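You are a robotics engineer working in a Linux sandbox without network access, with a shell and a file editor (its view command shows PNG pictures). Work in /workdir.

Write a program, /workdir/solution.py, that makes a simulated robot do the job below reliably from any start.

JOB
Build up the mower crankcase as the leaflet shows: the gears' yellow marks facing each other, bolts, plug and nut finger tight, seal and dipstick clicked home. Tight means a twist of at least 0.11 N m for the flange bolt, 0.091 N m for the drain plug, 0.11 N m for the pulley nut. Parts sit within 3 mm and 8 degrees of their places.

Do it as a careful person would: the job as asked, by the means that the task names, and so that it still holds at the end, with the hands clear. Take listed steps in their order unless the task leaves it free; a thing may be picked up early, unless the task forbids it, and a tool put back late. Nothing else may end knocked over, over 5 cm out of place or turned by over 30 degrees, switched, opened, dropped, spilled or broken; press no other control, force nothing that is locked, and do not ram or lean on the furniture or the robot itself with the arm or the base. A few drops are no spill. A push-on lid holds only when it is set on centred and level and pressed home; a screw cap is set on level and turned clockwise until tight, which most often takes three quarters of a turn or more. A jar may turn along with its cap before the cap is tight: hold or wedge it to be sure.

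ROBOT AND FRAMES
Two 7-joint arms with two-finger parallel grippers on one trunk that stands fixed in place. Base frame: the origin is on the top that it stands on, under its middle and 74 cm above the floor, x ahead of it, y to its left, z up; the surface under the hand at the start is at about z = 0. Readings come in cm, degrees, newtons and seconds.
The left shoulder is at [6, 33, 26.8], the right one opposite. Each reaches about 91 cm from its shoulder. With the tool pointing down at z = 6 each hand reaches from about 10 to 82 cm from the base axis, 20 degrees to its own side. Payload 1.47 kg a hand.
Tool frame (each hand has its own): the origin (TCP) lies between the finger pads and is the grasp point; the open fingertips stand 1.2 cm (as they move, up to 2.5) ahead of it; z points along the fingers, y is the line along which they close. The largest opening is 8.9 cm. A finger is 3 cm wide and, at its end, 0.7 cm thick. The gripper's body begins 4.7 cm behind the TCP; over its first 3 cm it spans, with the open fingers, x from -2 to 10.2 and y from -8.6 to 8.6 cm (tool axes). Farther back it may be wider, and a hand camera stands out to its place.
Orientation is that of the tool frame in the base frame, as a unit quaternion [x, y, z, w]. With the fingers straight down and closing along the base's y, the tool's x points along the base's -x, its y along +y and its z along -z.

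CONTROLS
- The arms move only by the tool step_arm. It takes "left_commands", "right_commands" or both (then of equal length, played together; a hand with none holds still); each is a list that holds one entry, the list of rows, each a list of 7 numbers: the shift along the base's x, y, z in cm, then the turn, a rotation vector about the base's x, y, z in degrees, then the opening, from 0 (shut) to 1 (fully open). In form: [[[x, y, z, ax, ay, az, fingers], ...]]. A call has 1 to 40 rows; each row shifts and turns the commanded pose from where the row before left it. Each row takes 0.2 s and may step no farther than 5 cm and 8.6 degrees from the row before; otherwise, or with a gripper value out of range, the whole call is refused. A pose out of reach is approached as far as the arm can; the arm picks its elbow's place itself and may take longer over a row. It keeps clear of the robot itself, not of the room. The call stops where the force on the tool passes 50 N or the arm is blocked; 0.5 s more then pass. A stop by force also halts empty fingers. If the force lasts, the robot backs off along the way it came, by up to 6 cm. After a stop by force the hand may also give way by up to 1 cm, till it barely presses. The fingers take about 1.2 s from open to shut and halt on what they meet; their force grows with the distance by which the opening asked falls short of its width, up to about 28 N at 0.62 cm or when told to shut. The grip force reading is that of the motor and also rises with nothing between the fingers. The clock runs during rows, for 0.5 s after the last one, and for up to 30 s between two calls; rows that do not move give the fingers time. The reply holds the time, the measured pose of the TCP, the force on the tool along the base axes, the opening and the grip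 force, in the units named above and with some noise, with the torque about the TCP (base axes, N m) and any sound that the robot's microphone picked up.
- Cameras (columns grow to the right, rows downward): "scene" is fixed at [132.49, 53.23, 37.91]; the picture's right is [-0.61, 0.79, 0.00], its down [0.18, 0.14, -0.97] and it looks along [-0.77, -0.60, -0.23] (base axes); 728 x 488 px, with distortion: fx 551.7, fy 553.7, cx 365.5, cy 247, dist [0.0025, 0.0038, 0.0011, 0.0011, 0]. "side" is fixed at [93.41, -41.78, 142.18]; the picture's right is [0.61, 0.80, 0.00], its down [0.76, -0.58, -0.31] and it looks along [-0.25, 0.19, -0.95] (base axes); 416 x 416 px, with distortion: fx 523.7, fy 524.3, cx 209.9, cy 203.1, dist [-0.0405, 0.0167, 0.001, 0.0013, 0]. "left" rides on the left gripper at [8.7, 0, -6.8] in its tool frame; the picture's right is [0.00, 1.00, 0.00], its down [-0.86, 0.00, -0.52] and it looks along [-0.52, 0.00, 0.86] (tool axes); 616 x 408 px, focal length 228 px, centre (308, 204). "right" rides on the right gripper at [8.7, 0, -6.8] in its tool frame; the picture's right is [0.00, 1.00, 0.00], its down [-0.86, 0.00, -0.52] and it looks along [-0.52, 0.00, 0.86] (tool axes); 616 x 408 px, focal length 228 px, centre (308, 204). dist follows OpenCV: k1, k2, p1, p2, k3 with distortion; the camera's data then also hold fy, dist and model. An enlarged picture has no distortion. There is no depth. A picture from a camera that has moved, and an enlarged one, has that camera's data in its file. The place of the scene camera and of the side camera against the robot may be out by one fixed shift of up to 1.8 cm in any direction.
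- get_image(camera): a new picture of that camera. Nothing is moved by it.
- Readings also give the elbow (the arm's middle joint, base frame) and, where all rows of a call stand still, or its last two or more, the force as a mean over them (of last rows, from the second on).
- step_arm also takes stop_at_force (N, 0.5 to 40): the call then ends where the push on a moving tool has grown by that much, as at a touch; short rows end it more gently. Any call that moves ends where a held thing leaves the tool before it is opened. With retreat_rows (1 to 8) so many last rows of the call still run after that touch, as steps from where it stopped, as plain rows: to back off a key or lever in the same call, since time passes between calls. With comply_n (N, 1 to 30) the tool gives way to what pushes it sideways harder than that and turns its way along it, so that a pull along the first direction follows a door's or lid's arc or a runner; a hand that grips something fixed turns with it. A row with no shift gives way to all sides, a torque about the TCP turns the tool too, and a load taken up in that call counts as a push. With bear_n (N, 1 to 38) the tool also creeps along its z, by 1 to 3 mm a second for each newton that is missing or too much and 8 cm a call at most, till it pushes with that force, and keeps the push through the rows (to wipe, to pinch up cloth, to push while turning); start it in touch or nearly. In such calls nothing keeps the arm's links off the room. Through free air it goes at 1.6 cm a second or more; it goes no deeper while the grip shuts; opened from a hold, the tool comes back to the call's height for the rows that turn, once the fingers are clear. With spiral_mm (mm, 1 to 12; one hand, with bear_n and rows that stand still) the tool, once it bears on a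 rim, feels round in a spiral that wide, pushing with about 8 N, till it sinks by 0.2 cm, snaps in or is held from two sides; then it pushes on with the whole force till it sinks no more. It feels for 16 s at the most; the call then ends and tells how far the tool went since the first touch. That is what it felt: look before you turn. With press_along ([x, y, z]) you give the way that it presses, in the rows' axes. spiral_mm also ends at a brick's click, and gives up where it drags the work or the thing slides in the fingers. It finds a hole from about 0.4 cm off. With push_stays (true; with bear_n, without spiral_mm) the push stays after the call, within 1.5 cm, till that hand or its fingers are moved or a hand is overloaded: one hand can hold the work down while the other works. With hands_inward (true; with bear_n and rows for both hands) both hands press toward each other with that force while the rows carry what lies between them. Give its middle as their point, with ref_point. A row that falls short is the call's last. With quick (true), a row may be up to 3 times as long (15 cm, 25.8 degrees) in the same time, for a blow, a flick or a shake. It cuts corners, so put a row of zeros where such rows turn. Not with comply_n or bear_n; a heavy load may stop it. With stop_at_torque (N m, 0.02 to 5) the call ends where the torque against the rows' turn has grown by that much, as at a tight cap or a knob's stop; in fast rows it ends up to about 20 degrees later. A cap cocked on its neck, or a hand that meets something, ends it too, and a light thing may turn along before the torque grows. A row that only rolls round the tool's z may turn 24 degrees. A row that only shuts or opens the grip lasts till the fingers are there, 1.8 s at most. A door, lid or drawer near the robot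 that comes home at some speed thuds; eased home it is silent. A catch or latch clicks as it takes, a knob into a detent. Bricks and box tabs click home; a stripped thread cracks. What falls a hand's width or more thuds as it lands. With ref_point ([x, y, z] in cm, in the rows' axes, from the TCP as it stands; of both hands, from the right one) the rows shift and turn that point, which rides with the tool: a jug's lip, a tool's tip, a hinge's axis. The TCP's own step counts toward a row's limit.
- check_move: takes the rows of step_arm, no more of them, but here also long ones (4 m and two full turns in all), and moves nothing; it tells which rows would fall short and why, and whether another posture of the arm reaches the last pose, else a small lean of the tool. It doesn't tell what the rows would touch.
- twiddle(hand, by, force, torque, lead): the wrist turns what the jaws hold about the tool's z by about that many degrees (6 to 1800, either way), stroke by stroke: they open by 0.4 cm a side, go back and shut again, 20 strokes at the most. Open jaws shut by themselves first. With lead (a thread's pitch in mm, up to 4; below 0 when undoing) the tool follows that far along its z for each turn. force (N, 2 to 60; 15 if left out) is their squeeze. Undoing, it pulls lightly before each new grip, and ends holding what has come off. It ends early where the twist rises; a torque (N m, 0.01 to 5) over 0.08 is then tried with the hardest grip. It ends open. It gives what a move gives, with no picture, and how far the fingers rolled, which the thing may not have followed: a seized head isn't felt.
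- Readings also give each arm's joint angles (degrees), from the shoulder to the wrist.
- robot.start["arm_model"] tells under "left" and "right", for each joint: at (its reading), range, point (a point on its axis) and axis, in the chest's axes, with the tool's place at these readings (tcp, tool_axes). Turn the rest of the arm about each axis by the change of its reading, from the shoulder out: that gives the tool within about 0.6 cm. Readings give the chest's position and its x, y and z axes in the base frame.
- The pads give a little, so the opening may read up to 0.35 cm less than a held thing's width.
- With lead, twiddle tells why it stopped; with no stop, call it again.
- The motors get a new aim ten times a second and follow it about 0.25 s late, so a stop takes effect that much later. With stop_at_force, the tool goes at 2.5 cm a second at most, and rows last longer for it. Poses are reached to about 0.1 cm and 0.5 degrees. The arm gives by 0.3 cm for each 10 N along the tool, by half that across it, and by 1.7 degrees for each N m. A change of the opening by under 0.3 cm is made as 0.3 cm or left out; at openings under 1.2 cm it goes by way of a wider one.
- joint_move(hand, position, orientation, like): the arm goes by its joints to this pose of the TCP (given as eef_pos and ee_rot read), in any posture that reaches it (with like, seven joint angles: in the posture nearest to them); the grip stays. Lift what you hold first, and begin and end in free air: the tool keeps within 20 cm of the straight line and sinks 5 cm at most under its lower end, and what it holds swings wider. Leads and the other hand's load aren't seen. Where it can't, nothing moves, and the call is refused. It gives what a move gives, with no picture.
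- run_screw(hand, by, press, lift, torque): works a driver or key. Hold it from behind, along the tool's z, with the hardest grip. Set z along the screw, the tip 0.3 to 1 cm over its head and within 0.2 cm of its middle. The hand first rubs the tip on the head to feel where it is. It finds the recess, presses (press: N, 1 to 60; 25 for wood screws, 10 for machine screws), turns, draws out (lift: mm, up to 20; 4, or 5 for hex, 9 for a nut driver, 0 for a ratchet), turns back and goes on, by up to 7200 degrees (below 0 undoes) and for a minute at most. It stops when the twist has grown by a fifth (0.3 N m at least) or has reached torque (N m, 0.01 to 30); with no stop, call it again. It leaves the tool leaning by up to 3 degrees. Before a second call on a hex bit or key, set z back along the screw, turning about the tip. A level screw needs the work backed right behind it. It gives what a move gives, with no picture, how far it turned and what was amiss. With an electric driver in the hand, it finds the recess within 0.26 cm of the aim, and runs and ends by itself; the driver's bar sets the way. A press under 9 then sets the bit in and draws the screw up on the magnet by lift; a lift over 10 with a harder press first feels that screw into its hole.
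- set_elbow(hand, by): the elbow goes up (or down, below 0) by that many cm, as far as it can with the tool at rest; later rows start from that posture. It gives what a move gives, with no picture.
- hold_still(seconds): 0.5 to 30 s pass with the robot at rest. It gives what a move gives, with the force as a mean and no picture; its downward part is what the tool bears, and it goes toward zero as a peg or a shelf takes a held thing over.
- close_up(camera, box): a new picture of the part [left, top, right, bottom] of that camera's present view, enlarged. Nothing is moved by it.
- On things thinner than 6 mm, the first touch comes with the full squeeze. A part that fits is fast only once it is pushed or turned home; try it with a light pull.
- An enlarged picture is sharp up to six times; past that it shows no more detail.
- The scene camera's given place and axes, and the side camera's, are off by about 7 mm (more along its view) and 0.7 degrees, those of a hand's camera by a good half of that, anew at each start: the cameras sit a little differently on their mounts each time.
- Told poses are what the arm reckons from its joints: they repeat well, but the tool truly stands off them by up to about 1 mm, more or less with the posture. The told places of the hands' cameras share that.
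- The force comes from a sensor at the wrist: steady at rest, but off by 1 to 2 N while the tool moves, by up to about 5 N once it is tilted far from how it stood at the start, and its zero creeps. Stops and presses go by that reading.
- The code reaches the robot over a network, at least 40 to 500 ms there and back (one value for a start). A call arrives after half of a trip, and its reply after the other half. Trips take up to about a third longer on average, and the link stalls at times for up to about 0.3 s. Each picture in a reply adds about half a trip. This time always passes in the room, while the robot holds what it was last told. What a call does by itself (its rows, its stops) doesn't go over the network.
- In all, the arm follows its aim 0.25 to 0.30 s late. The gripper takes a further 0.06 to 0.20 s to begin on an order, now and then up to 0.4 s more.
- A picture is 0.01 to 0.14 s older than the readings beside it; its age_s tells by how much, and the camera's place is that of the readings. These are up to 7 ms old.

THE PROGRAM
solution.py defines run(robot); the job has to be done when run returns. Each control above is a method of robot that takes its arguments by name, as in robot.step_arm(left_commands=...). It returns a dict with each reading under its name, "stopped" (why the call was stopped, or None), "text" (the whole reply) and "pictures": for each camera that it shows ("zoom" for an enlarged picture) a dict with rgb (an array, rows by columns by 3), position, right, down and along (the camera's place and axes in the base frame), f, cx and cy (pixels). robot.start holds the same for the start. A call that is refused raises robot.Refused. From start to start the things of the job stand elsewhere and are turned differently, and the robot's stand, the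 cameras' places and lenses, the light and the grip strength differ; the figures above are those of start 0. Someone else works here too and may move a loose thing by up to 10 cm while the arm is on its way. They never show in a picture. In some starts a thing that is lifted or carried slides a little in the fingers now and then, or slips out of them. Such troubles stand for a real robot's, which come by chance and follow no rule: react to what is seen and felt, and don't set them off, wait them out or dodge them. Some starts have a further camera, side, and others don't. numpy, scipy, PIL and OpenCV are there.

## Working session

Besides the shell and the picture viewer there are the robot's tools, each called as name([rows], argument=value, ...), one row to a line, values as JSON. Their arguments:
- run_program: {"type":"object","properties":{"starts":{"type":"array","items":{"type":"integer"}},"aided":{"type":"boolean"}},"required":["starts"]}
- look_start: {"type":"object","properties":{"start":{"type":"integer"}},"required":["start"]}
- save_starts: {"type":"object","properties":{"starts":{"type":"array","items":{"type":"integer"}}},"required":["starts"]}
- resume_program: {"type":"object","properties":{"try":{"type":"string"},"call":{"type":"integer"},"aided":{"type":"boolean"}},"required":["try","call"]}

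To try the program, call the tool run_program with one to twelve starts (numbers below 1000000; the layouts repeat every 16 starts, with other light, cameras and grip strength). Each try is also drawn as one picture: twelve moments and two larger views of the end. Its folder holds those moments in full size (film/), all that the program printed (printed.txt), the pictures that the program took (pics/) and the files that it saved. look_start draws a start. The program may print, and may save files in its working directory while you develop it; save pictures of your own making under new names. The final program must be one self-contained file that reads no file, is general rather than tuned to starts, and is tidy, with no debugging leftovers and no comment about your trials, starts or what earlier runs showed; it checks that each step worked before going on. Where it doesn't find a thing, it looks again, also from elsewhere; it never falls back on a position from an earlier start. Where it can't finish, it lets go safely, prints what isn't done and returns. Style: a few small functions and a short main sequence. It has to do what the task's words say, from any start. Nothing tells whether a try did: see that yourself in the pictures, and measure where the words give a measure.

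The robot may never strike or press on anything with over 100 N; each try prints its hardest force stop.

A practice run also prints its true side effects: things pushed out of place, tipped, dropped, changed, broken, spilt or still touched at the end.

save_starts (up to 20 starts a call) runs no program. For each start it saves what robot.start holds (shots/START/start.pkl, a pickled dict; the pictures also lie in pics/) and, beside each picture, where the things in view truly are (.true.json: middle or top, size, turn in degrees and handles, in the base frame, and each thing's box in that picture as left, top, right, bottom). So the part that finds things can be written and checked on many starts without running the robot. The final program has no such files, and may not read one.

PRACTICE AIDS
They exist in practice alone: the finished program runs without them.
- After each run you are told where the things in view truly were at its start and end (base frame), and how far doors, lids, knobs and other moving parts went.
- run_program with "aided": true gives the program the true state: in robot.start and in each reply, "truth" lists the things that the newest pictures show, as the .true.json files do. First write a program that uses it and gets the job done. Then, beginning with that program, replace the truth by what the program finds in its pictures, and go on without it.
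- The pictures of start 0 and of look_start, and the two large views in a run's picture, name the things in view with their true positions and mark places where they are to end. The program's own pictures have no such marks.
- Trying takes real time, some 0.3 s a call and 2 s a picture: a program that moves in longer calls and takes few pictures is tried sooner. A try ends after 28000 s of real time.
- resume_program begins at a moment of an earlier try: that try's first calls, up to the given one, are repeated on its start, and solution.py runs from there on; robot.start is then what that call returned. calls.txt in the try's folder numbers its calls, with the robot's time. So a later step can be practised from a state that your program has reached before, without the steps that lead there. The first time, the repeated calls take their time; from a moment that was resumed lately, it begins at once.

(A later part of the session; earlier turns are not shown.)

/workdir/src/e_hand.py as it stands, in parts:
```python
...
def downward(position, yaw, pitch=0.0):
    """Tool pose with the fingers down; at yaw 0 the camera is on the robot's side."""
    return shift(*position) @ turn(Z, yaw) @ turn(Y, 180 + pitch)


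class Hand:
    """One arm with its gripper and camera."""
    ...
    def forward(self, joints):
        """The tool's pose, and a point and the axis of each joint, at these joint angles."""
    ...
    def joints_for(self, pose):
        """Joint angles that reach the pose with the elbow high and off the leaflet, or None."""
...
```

run_program(starts=[17,18,21,22,25,28,29,31])

```text
start 17: the program ran to its end; ended at 280 s after 189 calls; force stops 0; side effects: none; picture: runs/009_start17/film.png
truly, at the start (base frame, cm): crank gear middle [63.2, -25.5, 1.9], turned 104.0 degrees; camshaft middle [59.0, -15.0, 4.2], turned 90.0 degrees; governor gear middle [63.2, -6.7, 1.7], turned -109.0 degrees; governor spool middle [46.0, -29.5, 1.9], turned 19.0 degrees; thrust washer middle [54.5, -6.5, 2.0], turned 90.0 degrees; crank bearing middle [55.0, -30.8, 1.6], turned -136.0 degrees; dowel pin middle [67.8, 4.1, 0.5], turned 95.0 degrees; dowel pin middle [62.3, 6.0, 2.2], turned 90.0 degrees; case gasket middle [41.5, -17.5, 2.1], turned 90.0 degrees; sump cover middle [41.5, 37.4, 2.6], turned 90.0 degrees; drive pulley middle [51.8, 53.2, 1.6], turned 85.0 degrees; pulley washer middle [54.5, 43.0, 2.1], turned 90.0 degrees; flange bolt middle [65.8, 15.8, 1.3], turned -5.0 degrees; flange bolt middle [34.6, 21.1, 1.7], turned -111.0 degrees; flange bolt middle [38.1, 24.7, 1.7], turned 171.0 degrees; flange bolt middle [65.8, 22.1, 1.2], turned -23.0 degrees
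truly, at the end (base frame, cm): crank gear middle [63.2, -25.5, 1.9], turned 104.0 degrees; camshaft middle [59.0, -15.0, 4.2], turned 90.0 degrees; governor gear middle [63.2, -6.7, 1.7], turned -109.0 degrees; governor spool middle [46.0, -29.5, 1.9], turned 19.0 degrees; thrust washer middle [54.5, -6.5, 2.0], turned 90.0 degrees; crank bearing middle [55.0, -30.8, 1.6], turned -136.0 degrees; dowel pin middle [67.8, 4.1, 0.5], turned 95.0 degrees; dowel pin middle [62.3, 6.0, 2.2], turned 90.0 degrees; case gasket middle [41.5, -17.5, 2.1], turned 90.0 degrees; sump cover middle [41.5, 37.4, 2.6], turned 90.0 degrees; drive pulley middle [51.8, 53.2, 1.6], turned 85.0 degrees; pulley washer middle [54.5, 43.0, 2.1], turned 90.0 degrees; flange bolt middle [65.8, 15.8, 1.3], turned -5.0 degrees; flange bolt middle [34.6, 21.1, 1.7], turned -111.0 degrees; flange bolt middle [38.1, 24.7, 1.7], turned 171.0 degrees; flange bolt middle [65.8, 22.1, 1.2], turned -23.0 degrees

start 18: the program ran to its end; ended at 315 s after 189 calls; force stops 0; side effects: none; picture: runs/009_start18/film.png
truly, at the start (base frame, cm): crank gear middle [64.2, -35.7, 1.9], turned -140.0 degrees; camshaft middle [62.1, -20.6, 4.0], turned 17.0 degrees; governor gear middle [62.0, -11.5, 1.7], turned 90.0 degrees; governor spool middle [52.7, -18.0, 1.9], turned -27.0 degrees; thrust washer middle [54.5, -11.5, 2.0], turned 90.0 degrees; crank bearing middle [55.0, -30.8, 1.6], turned -170.0 degrees; dowel pin middle [63.3, -0.9, 2.0], turned -36.0 degrees; dowel pin middle [66.7, 8.9, 0.5], turned -90.0 degrees; case gasket middle [41.5, -22.5, 2.1], turned 90.0 degrees; sump cover middle [41.5, 32.4, 2.6], turned 90.0 degrees; drive pulley middle [55.1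, 26.1, 2.0], turned 43.0 degrees; pulley washer middle [54.5, 38.0, 2.1], turned 90.0 degrees; flange bolt middle [63.9, 4.3, 1.7], turned 18.0 degrees; flange bolt middle [40.7, 18.4, 1.7], turned 45.0 degrees; flange bolt middle [64.3, 12.3, 1.7], turned 43.0 degrees; flange bolt middle [66.8, 17.6, 0.7], turned -4.0 degrees
truly, at the end (base frame, cm): crank gear middle [64.2, -35.7, 1.9], turned -140.0 degrees; camshaft middle [62.1, -20.6, 4.0], turned 17.0 degrees; governor gear middle [62.0, -11.5, 1.7], turned 90.0 degrees; governor spool middle [52.7, -18.0, 1.9], turned -27.0 degrees; thrust washer middle [54.5, -11.5, 2.0], turned 90.0 degrees; crank bearing middle [55.0, -30.8, 1.6], turned -170.0 degrees; dowel pin middle [63.3, -0.9, 2.0], turned -36.0 degrees; dowel pin middle [66.7, 8.9, 0.5], turned -90.0 degrees; case gasket middle [41.5, -22.5, 2.1], turned 90.0 degrees; sump cover middle [41.5, 32.4, 2.6], turned 90.0 degrees; drive pulley middle [55.1, 26.1, 2.0], turned 43.0 degrees; pulley washer middle [54.5, 38.0, 2.1], turned 90.0 degrees; flange bolt middle [63.9, 4.3, 1.7], turned 17.0 degrees; flange bolt middle [40.7, 18.4, 1.7], turned 45.0 degrees; flange bolt middle [64.3, 12.3, 1.7], turned 43.0 degrees; flange bolt middle [66.8, 17.6, 0.7], turned -4.0 degrees

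start 21: the program ran to its end; ended at 251 s after 182 calls; force stops 0; side effects: none; picture: runs/009_start21/film.png
truly, at the start (base frame, cm): crank gear middle [62.5, -40.1, 1.9], turned 140.0 degrees; camshaft middle [64.6, -27.6, 4.0], turned 153.0 degrees; governor gear middle [54.5, -21.6, 1.7], turned 86.0 degrees; governor spool middle [42.1, -40.3, 1.9], turned -147.0 degrees; thrust washer middle [54.5, -16.5, 2.0], turned 90.0 degrees; crank bearing middle [55.9, -33.1, 1.6], turned 13.0 degrees; dowel pin middle [66.3, 5.0, 1.2], turned 130.0 degrees; dowel pin middle [59.6, -10.3, 2.2], turned -68.0 degrees; case gasket middle [41.5, -27.5, 2.1], turned 90.0 degrees; sump cover middle [41.5, 27.3, 2.6], turned 90.0 degrees; drive pulley middle [54.0, 25.7, 2.0], turned -159.0 degrees; pulley washer middle [54.5, 33.0, 2.1], turned 90.0 degrees; flange bolt middle [61.5, 0.0, 1.7], turned 105.0 degrees; flange bolt middle [59.9, 7.7, 1.7], turned 69.0 degrees; flange bolt middle [44.2, 14.2, 1.7], turned 170.0 degrees; flange bolt middle [64.2, 19.1, 1.7], turned 79.0 degrees
truly, at the end (base frame, cm): crank gear middle [62.5, -40.1, 1.9], turned 140.0 degrees; camshaft middle [64.6, -27.6, 4.0], turned 153.0 degrees; governor gear middle [54.5, -21.6, 1.7], turned 86.0 degrees; governor spool middle [42.1, -40.3, 1.9], turned -147.0 degrees; thrust washer middle [54.5, -16.5, 2.0], turned 90.0 degrees; crank bearing middle [55.9, -33.1, 1.6], turned 13.0 degrees; dowel pin middle [66.3, 5.0, 1.2], turned 130.0 degrees; dowel pin middle [59.6, -10.3, 2.2], turned -68.0 degrees; case gasket middle [41.5, -27.5, 2.1], turned 90.0 degrees; sump cover middle [41.5, 27.3, 2.6], turned 90.0 degrees; drive pulley middle [54.0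, 25.7, 2.0], turned -159.0 degrees; pulley washer middle [54.5, 33.0, 2.1], turned 90.0 degrees; flange bolt middle [61.5, 0.0, 1.7], turned 105.0 degrees; flange bolt middle [59.9, 7.7, 1.7], turned 69.0 degrees; flange bolt middle [44.2, 14.2, 1.7], turned 170.0 degrees; flange bolt middle [64.2, 19.1, 1.7], turned 79.0 degrees

start 22: the program ran to its end; ended at 231 s after 196 calls; force stops 0; side effects: none; picture: runs/009_start22/film.png
truly, at the start (base frame, cm): crank gear middle [62.0, -24.5, 1.9], turned 90.0 degrees; camshaft middle [59.0, -15.0, 4.2], turned 90.0 degrees; governor gear middle [64.4, -4.2, 1.7], turned 8.0 degrees; governor spool middle [51.1, -14.2, 1.9], turned 149.0 degrees; thrust washer middle [54.5, -6.5, 2.0], turned 90.0 degrees; crank bearing middle [54.0, -23.5, 1.6], turned 90.0 degrees; dowel pin middle [66.3, -24.2, 1.2], turned -5.0 degrees; dowel pin middle [66.5, -9.3, 1.2], turned -100.0 degrees; case gasket middle [41.5, -17.5, 2.1], turned 90.0 degrees; sump cover middle [36.7, 46.5, 2.5], turned -79.0 degrees; drive pulley middle [59.0, 31.7, 2.0], turned 30.0 degrees; pulley washer middle [54.5, 43.0, 2.1], turned 90.0 degrees; flange bolt middle [49.1, 26.6, 1.7], turned -63.0 degrees; flange bolt middle [60.3, 19.3, 1.7], turned -137.0 degrees; flange bolt middle [64.4, 15.1, 1.7], turned -107.0 degrees; flange bolt middle [67.4, 25.7, 0.9], turned -3.0 degrees
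truly, at the end (base frame, cm): crank gear middle [62.0, -24.5, 1.9], turned 90.0 degrees; camshaft middle [59.0, -15.0, 4.2], turned 90.0 degrees; governor gear middle [64.4, -4.2, 1.7], turned 8.0 degrees; governor spool middle [51.1, -14.2, 1.9], turned 149.0 degrees; thrust washer middle [54.5, -6.5, 2.0], turned 90.0 degrees; crank bearing middle [54.0, -23.5, 1.6], turned 90.0 degrees; dowel pin middle [66.3, -24.2, 1.2], turned -5.0 degrees; dowel pin middle [66.5, -9.3, 1.2], turned -100.0 degrees; case gasket middle [41.5, -17.5, 2.1], turned 90.0 degrees; sump cover middle [36.7, 46.5, 2.5], turned -79.0 degrees; drive pulley middle [59.0, 31.7, 2.0], turned 30.0 degrees; pulley washer middle [54.5, 43.0, 2.1], turned 90.0 degrees; flange bolt middle [49.1, 26.6, 1.7], turned -63.0 degrees; flange bolt middle [60.3, 19.3, 1.7], turned -137.0 degrees; flange bolt middle [64.4, 15.1, 1.7], turned -107.0 degrees; flange bolt middle [67.4, 25.7, 0.9], turned -3.0 degrees

start 25: the program ran to its end; ended at 239 s after 189 calls; force stops 0; side effects: none; picture: runs/009_start25/film.png
truly, at the start (base frame, cm): crank gear middle [62.0, -44.5, 1.9], turned 90.0 degrees; camshaft middle [59.0, -35.0, 4.2], turned 90.0 degrees; governor gear middle [61.4, -23.1, 1.7], turned 15.0 degrees; governor spool middle [60.9, -49.2, 1.9], turned 145.0 degrees; thrust washer middle [54.5, -26.5, 2.0], turned 90.0 degrees; crank bearing middle [54.1, -49.9, 1.6], turned 104.0 degrees; dowel pin middle [65.1, -37.7, 2.2], turned 34.0 degrees; dowel pin middle [66.4, -8.8, 1.2], turned -40.0 degrees; case gasket middle [41.5, -37.5, 2.1], turned 90.0 degrees; sump cover middle [41.5, 17.4, 2.5], turned 90.0 degrees; drive pulley middle [44.8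, 32.6, 1.6], turned 116.0 degrees; pulley washer middle [54.5, 23.0, 2.1], turned 90.0 degrees; flange bolt middle [50.0, 5.4, 1.7], turned 52.0 degrees; flange bolt middle [62.0, -10.6, 1.7], turned 124.0 degrees; flange bolt middle [60.3, 1.8, 1.7], turned 35.0 degrees; flange bolt middle [67.6, -2.8, 0.7], turned 59.0 degrees
truly, at the end (base frame, cm): crank gear middle [62.0, -44.5, 1.9], turned 90.0 degrees; camshaft middle [59.0, -35.0, 4.2], turned 90.0 degrees; governor gear middle [61.4, -23.1, 1.7], turned 15.0 degrees; governor spool middle [60.9, -49.2, 1.9], turned 145.0 degrees; thrust washer middle [54.5, -26.5, 2.0], turned 90.0 degrees; crank bearing middle [54.1, -49.9, 1.6], turned 104.0 degrees; dowel pin middle [65.1, -37.7, 2.2], turned 34.0 degrees; dowel pin middle [66.4, -8.8, 1.2], turned -40.0 degrees; case gasket middle [41.5, -37.5, 2.1], turned 90.0 degrees; sump cover middle [41.5, 17.4, 2.5], turned 90.0 degrees; drive pulley middle [44.8, 32.6, 1.6], turned 116.0 degrees; pulley washer middle [54.5, 23.0, 2.1], turned 90.0 degrees; flange bolt middle [50.0, 5.4, 1.7], turned 52.0 degrees; flange bolt middle [62.0, -10.6, 1.7], turned 124.0 degrees; flange bolt middle [60.3, 1.8, 1.7], turned 35.0 degrees; flange bolt middle [67.6, -2.8, 0.7], turned 59.0 degrees

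start 28: the program ran to its end; ended at 221 s after 179 calls; force stops 0; side effects: none; picture: runs/009_start28/film.png
truly, at the start (base frame, cm): crank gear middle [63.7, -22.2, 1.9], turned 85.0 degrees; camshaft middle [59.0, -15.0, 4.2], turned 90.0 degrees; governor gear middle [62.0, -6.5, 1.7], turned 90.0 degrees; governor spool middle [61.2, -29.1, 1.9], turned 142.0 degrees; thrust washer middle [54.5, -6.5, 2.0], turned 90.0 degrees; crank bearing middle [54.0, -27.9, 1.6], turned 122.0 degrees; dowel pin middle [66.1, -10.9, 1.2], turned 75.0 degrees; dowel pin middle [66.1, -0.6, 1.2], turned 36.0 degrees; case gasket middle [41.5, -17.5, 2.1], turned 90.0 degrees; sump cover middle [39.8, 39.2, 2.6], turned 64.0 degrees; drive pulley middle [55.3, 35.0, 2.0], turned 90.0 degrees; pulley washer middle [54.5, 43.0, 2.1], turned 90.0 degrees; flange bolt middle [60.1, 8.6, 1.7], turned -120.0 degrees; flange bolt middle [61.9, 19.9, 1.7], turned -29.0 degrees; flange bolt middle [47.1, 23.7, 1.7], turned 46.0 degrees; flange bolt middle [66.2, 18.1, 1.2], turned -13.0 degrees
truly, at the end (base frame, cm): crank gear middle [63.7, -22.2, 1.9], turned 85.0 degrees; camshaft middle [59.0, -15.0, 4.2], turned 90.0 degrees; governor gear middle [62.0, -6.5, 1.7], turned 90.0 degrees; governor spool middle [61.2, -29.1, 1.9], turned 142.0 degrees; thrust washer middle [54.5, -6.5, 2.0], turned 90.0 degrees; crank bearing middle [54.0, -27.9, 1.6], turned 122.0 degrees; dowel pin middle [66.1, -10.9, 1.2], turned 75.0 degrees; dowel pin middle [66.1, -0.6, 1.2], turned 36.0 degrees; case gasket middle [41.5, -17.5, 2.1], turned 90.0 degrees; sump cover middle [39.8, 39.2, 2.6], turned 64.0 degrees; drive pulley middle [55.3, 35.0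, 2.0], turned 90.0 degrees; pulley washer middle [54.5, 43.0, 2.1], turned 90.0 degrees; flange bolt middle [60.1, 8.6, 1.7], turned -120.0 degrees; flange bolt middle [61.9, 19.9, 1.7], turned -29.0 degrees; flange bolt middle [47.1, 23.7, 1.7], turned 46.0 degrees; flange bolt middle [66.2, 18.1, 1.2], turned -13.0 degrees

start 29: the program ran to its end; ended at 300 s after 197 calls; force stops 0; side effects: none; picture: runs/009_start29/film.png
truly, at the start (base frame, cm): crank gear middle [54.4, -35.0, 1.9], turned -47.0 degrees; camshaft middle [64.3, -20.2, 4.0], turned -70.0 degrees; governor gear middle [62.0, -11.5, 1.7], turned 90.0 degrees; governor spool middle [54.8, -17.6, 1.9], turned 93.0 degrees; thrust washer middle [54.5, -11.5, 2.0], turned 90.0 degrees; crank bearing middle [63.5, -29.3, 1.6], turned 145.0 degrees; dowel pin middle [60.4, -37.2, 0.5], turned 165.0 degrees; dowel pin middle [66.4, 13.4, 1.2], turned -20.0 degrees; case gasket middle [41.5, -22.5, 2.1], turned 90.0 degrees; sump cover middle [41.5, 32.4, 2.6], turned 90.0 degrees; drive pulley middle [55.3, 30.0, 2.0], turned 90.0 degrees; pulley washer middle [54.5, 38.0, 2.1], turned 90.0 degrees; flange bolt middle [42.6, 19.3, 1.7], turned 88.0 degrees; flange bolt middle [60.0, 12.0, 1.7], turned 78.0 degrees; flange bolt middle [58.6, 19.9, 1.7], turned 57.0 degrees; flange bolt middle [62.3, 23.5, 3.1], turned 90.0 degrees
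truly, at the end (base frame, cm): crank gear middle [54.4, -35.0, 1.9], turned -47.0 degrees; camshaft middle [64.3, -20.2, 4.0], turned -70.0 degrees; governor gear middle [62.0, -11.5, 1.7], turned 90.0 degrees; governor spool middle [54.8, -17.6, 1.9], turned 93.0 degrees; thrust washer middle [54.5, -11.5, 2.0], turned 90.0 degrees; crank bearing middle [63.5, -29.3, 1.6], turned 145.0 degrees; dowel pin middle [60.4, -37.2, 0.5], turned 165.0 degrees; dowel pin middle [66.4, 13.4, 1.2], turned -20.0 degrees; case gasket middle [41.5, -22.5, 2.1], turned 90.0 degrees; sump cover middle [41.5, 32.4, 2.6], turned 90.0 degrees; drive pulley middle [55.3, 30.0, 2.0], turned 90.0 degrees; pulley washer middle [54.5, 38.0, 2.1], turned 90.0 degrees; flange bolt middle [42.6, 19.3, 1.7], turned 88.0 degrees; flange bolt middle [60.0, 12.0, 1.7], turned 78.0 degrees; flange bolt middle [58.6, 19.9, 1.7], turned 57.0 degrees; flange bolt middle [62.3, 23.5, 3.1], turned 90.0 degrees

start 31: the program ran to its end; ended at 299 s after 177 calls; force stops 0; side effects: none; picture: runs/009_start31/film.png
truly, at the start (base frame, cm): crank gear middle [64.3, -44.2, 1.9], turned 37.0 degrees; camshaft middle [59.0, -35.0, 4.2], turned 90.0 degrees; governor gear middle [62.0, -26.5, 1.7], turned 90.0 degrees; governor spool middle [47.2, -50.2, 1.9], turned 161.0 degrees; thrust washer middle [54.5, -26.5, 2.0], turned 90.0 degrees; crank bearing middle [52.8, -47.2, 1.6], turned -54.0 degrees; dowel pin middle [66.4, -32.6, 1.2], turned 59.0 degrees; dowel pin middle [66.7, -10.6, 0.5], turned 94.0 degrees; case gasket middle [41.5, -37.5, 2.1], turned 90.0 degrees; sump cover middle [40.0, 23.8, 2.6], turned -68.0 degrees; drive pulley middle [55.3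, 15.0, 2.0], turned 90.0 degrees; pulley washer middle [54.5, 23.0, 2.1], turned 90.0 degrees; flange bolt middle [63.3, -6.1, 1.7], turned -19.0 degrees; flange bolt middle [41.1, 5.3, 1.7], turned -125.0 degrees; flange bolt middle [54.8, 4.7, 1.7], turned 54.0 degrees; flange bolt middle [57.5, 8.6, 1.7], turned -168.0 degrees
truly, at the end (base frame, cm): crank gear middle [64.3, -44.2, 1.9], turned 37.0 degrees; camshaft middle [59.0, -35.0, 4.2], turned 90.0 degrees; governor gear middle [62.0, -26.5, 1.7], turned 90.0 degrees; governor spool middle [47.2, -50.2, 1.9], turned 161.0 degrees; thrust washer middle [54.5, -26.5, 2.0], turned 90.0 degrees; crank bearing middle [52.8, -47.2, 1.6], turned -54.0 degrees; dowel pin middle [66.4, -32.6, 1.2], turned 59.0 degrees; dowel pin middle [66.7, -10.6, 0.5], turned 94.0 degrees; case gasket middle [41.5, -37.5, 2.1], turned 90.0 degrees; sump cover middle [40.0, 23.8, 2.6], turned -68.0 degrees; drive pulley middle [55.3, 15.0, 2.0], turned 90.0 degrees; pulley washer middle [54.5, 23.0, 2.1], turned 90.0 degrees; flange bolt middle [63.3, -6.1, 1.7], turned -19.0 degrees; flange bolt middle [41.1, 5.3, 1.7], turned -125.0 degrees; flange bolt middle [54.8, 4.7, 1.7], turned 54.0 degrees; flange bolt middle [57.5, 8.6, 1.7], turned -168.0 degrees
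FAIL the right arm stopped: stopped (right hand): the arm was blocked (upper arm on something outside); the commanded pose is now the measured one
```

```bash
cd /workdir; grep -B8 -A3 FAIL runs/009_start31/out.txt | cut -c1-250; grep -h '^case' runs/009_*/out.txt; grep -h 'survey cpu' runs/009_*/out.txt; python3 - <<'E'
import re,glob,numpy as np
L=[]
for f in glob.glob('/workdir/runs/009_*/out.txt'):
    for l in open(f):
        if l.startswith('     off'): L.append(np.fromstring(l.split('[')[1].split(']')[0],sep=' '))
L=np.array(L); print(len(L),L.std(0),np.percentile(np.abs(L),[50,90,99],axis=0))
E
```

```text
     off [ 0.03 -0.03  0.04  0.18  0.03  0.01]
  view 44  f=636
  #144 t=251 r joint_move  swing<travel<bring p=[ 54.49 -26.53  10.12] f=[ 0.1 -0.1  0. ] g=8.88 
  #145 t=253 r step_arm[2]  go<go<travel p=[ 54.47 -26.63  10.21] f=[-0.1 -0.1  0.2] g=8.88 
     off [ 0.02 -0.04  0.03  0.19  0.17  0.27]
  view 45  f=852
bolt [ 66.4  -32.73   0.     0.     0.     0.  ] 0.25
  #147 t=256 r joint_move  swing<travel<bring p=[ 72.61 -28.37   9.15] f=[ 0.6 -0.3  1.2] g=8.88 the right upper arm leant on something, up to 55 N hardest press of base, trunk or arm so far: 54 N stops so far: 1 stopped (right hand): the arm was blo
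FAIL the right arm stopped: stopped (right hand): the arm was blocked (upper arm on something outside); the commanded pose is now the measured one
camshaft [ 58.91 -35.01   1.19   0.63 -39.21   0.04] 0.69
  #148 t=259 r joint_move  swing<travel<bring p=[ 65.77 -31.1   14.18] f=[0.3 0.  0.3] g=8.88 the right upper arm leant on something, up to 42 N hardest press of base, trunk or arm so far: 54 N stops so far: 1
  #149 t=260 r step_arm[2]  go<go<travel p=[ 65.76 -31.1   14.14] f=[ 0.3 -0.3  0.2] g=8.88 hardest press of base, trunk or arm so far: 54 N stops so far: 1
case [49.47 10.01  0.    0.    0.   -0.05] [49.39 10.01  0.    0.    0.    0.16]
case [49.54  5.02  0.    0.    0.   -0.06] [49.45  4.93  0.    0.    0.   -0.09]
case [49.48 -0.01  0.    0.    0.   -0.04] [49.52  0.02  0.    0.    0.    0.13]
case [49.49  9.97  0.    0.    0.   -0.02] [49.54  9.98  0.    0.    0.    0.09]
case [49.55 -9.91  0.    0.    0.    0.11] [49.46 -9.96  0.    0.    0.    0.04]
case [49.49 10.03  0.    0.    0.    0.13] [49.53 10.    0.    0.    0.   -0.03]
case [49.48  5.03  0.    0.    0.    0.01] [49.54  5.05  0.    0.    0.    0.07]
case [ 49.43 -10.03   0.     0.     0.     0.01] [ 49.51 -10.04   0.     0.     0.    -0.07]
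survey cpu 23.210642995
survey cpu 25.078459873999996
survey cpu 23.483470431999997
survey cpu 19.766264296
survey cpu 25.755204184
survey cpu 24.527888353
survey cpu 22.199410821999997
survey cpu 25.663662332
504 [0.02576555 0.02713111 0.02558794 0.13539489 0.12894146 0.13676913] [[0.02   0.02   0.02   0.11   0.1    0.11  ]
 [0.04   0.04   0.04   0.23   0.23   0.23  ]
 [0.07   0.07   0.0697 0.3394 0.3394 0.32  ]]
```

```bash
cd /workdir; cat >> dev/lib.py <<'E'
class FakeRobot:
    def __init__(self,st): self.start=pickle.load(open(f'/workdir/shots/{st%16}/start.pkl','rb'))
    class Refused(Exception): pass
E
cat > /tmp/a.py <<'E'
import sys; sys.path.insert(0,'/workdir/dev')
from lib import *
r=FakeRobot(15); h=Hand(r,'right',dict(r.start))
for p,y,pt in (((72.9,-28.9,9.5),-150,0),((72.61,-28.37,9.15),30,10),((73.3,-28.7,9.5),30,10),((66.5,-31,2.6),180,0),((66.5,-10,2.6),180,0),((67.8,4.1-10,2.6),180,0),((62,-10,3.6),180,0)):
    q=h.joints_for(downward(p,y,pt)); print(p,y,None if q is None else q.round(),None if q is None else h.forward(q)[1][[2,3,4]].round(1).tolist())
E
python3 /tmp/a.py; grep -n '^[a-z]' runs/009_start31/out.txt | tail -9; ls runs/009_start31/film
```

```text
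(72.9, -28.9, 9.5) -150 [  3.  48.   0.  68.   0.  64. -27.] [[27.7, -31.7, 46.4], [31.3, -31.4, 42.5], [65.3, -29.4, 34.2]]
(72.61, -28.37, 9.15) 30 [  5.  60.   0.  46.  -4.  83. 156.] [[31.3, -30.6, 41.3], [33.9, -30.3, 36.8], [68.8, -27.0, 34.7]]
(73.3, -28.7, 9.5) 30 [  5.  64.   0.  39.  -4.  86. 156.] [[32.2, -30.6, 39.7], [34.5, -30.4, 35.0], [69.5, -27.3, 35.0]]
(66.5, -31, 2.6) 180 [ 2. 40.  0. 94.  0. 46.  2.] [[25.0, -32.4, 49.1], [29.0, -32.2, 45.7], [58.9, -31.3, 27.3]]
(66.5, -10, 2.6) 180 [21. 48.  0. 80.  0. 52. 21.] [[26.5, -25.2, 46.3], [29.7, -24.0, 42.4], [59.4, -12.7, 27.3]]
(67.8, -5.9, 2.6) 180 [24. 55.  0. 69.  0. 57. 24.] [[27.9, -23.4, 43.8], [30.7, -22.2, 39.5], [60.8, -9.0, 27.3]]
(62, -10, 3.6) 180 [22. 39.  0. 94.  0. 47. 22.] [[23.2, -25.9, 49.4], [27.0, -24.4, 46.1], [55.0, -12.9, 28.3]]
187:bolt [ 66.6  -11.08   0.     0.     0.     0.  ] 0.24
196:governor gear [ 61.98 -26.52   1.62   2.71  79.33  22.27] 0.67
205:thrust washer [ 54.46 -26.59   1.53   1.43 134.89   0.02] 0.68
214:bolt [ 66.4  -32.73   0.     0.     0.     0.  ] 0.25
217:camshaft [ 58.91 -35.01   1.19   0.63 -39.21   0.04] 0.69
226:gasket [  41.5   -37.51    1.91    0.19 -139.58  179.99] 0.65
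235:crank gear [ 64.28 -44.25   0.65   0.32 -78.54 -52.48] 0.52
244:bearing [ 52.76 -47.26   1.35   2.34  33.48  -0.1 ] 0.46
253:governor spool [  47.12  -50.15    1.92  176.66 -125.26  179.84] 0.81
00_0s.png
01_22s.png
02_39s.png
03_56s.png
04_74s.png
05_94s.png
06_131s.png
07_157s.png
08_186s.png
09_223s.png
10_264s.png
11_299s.png
```

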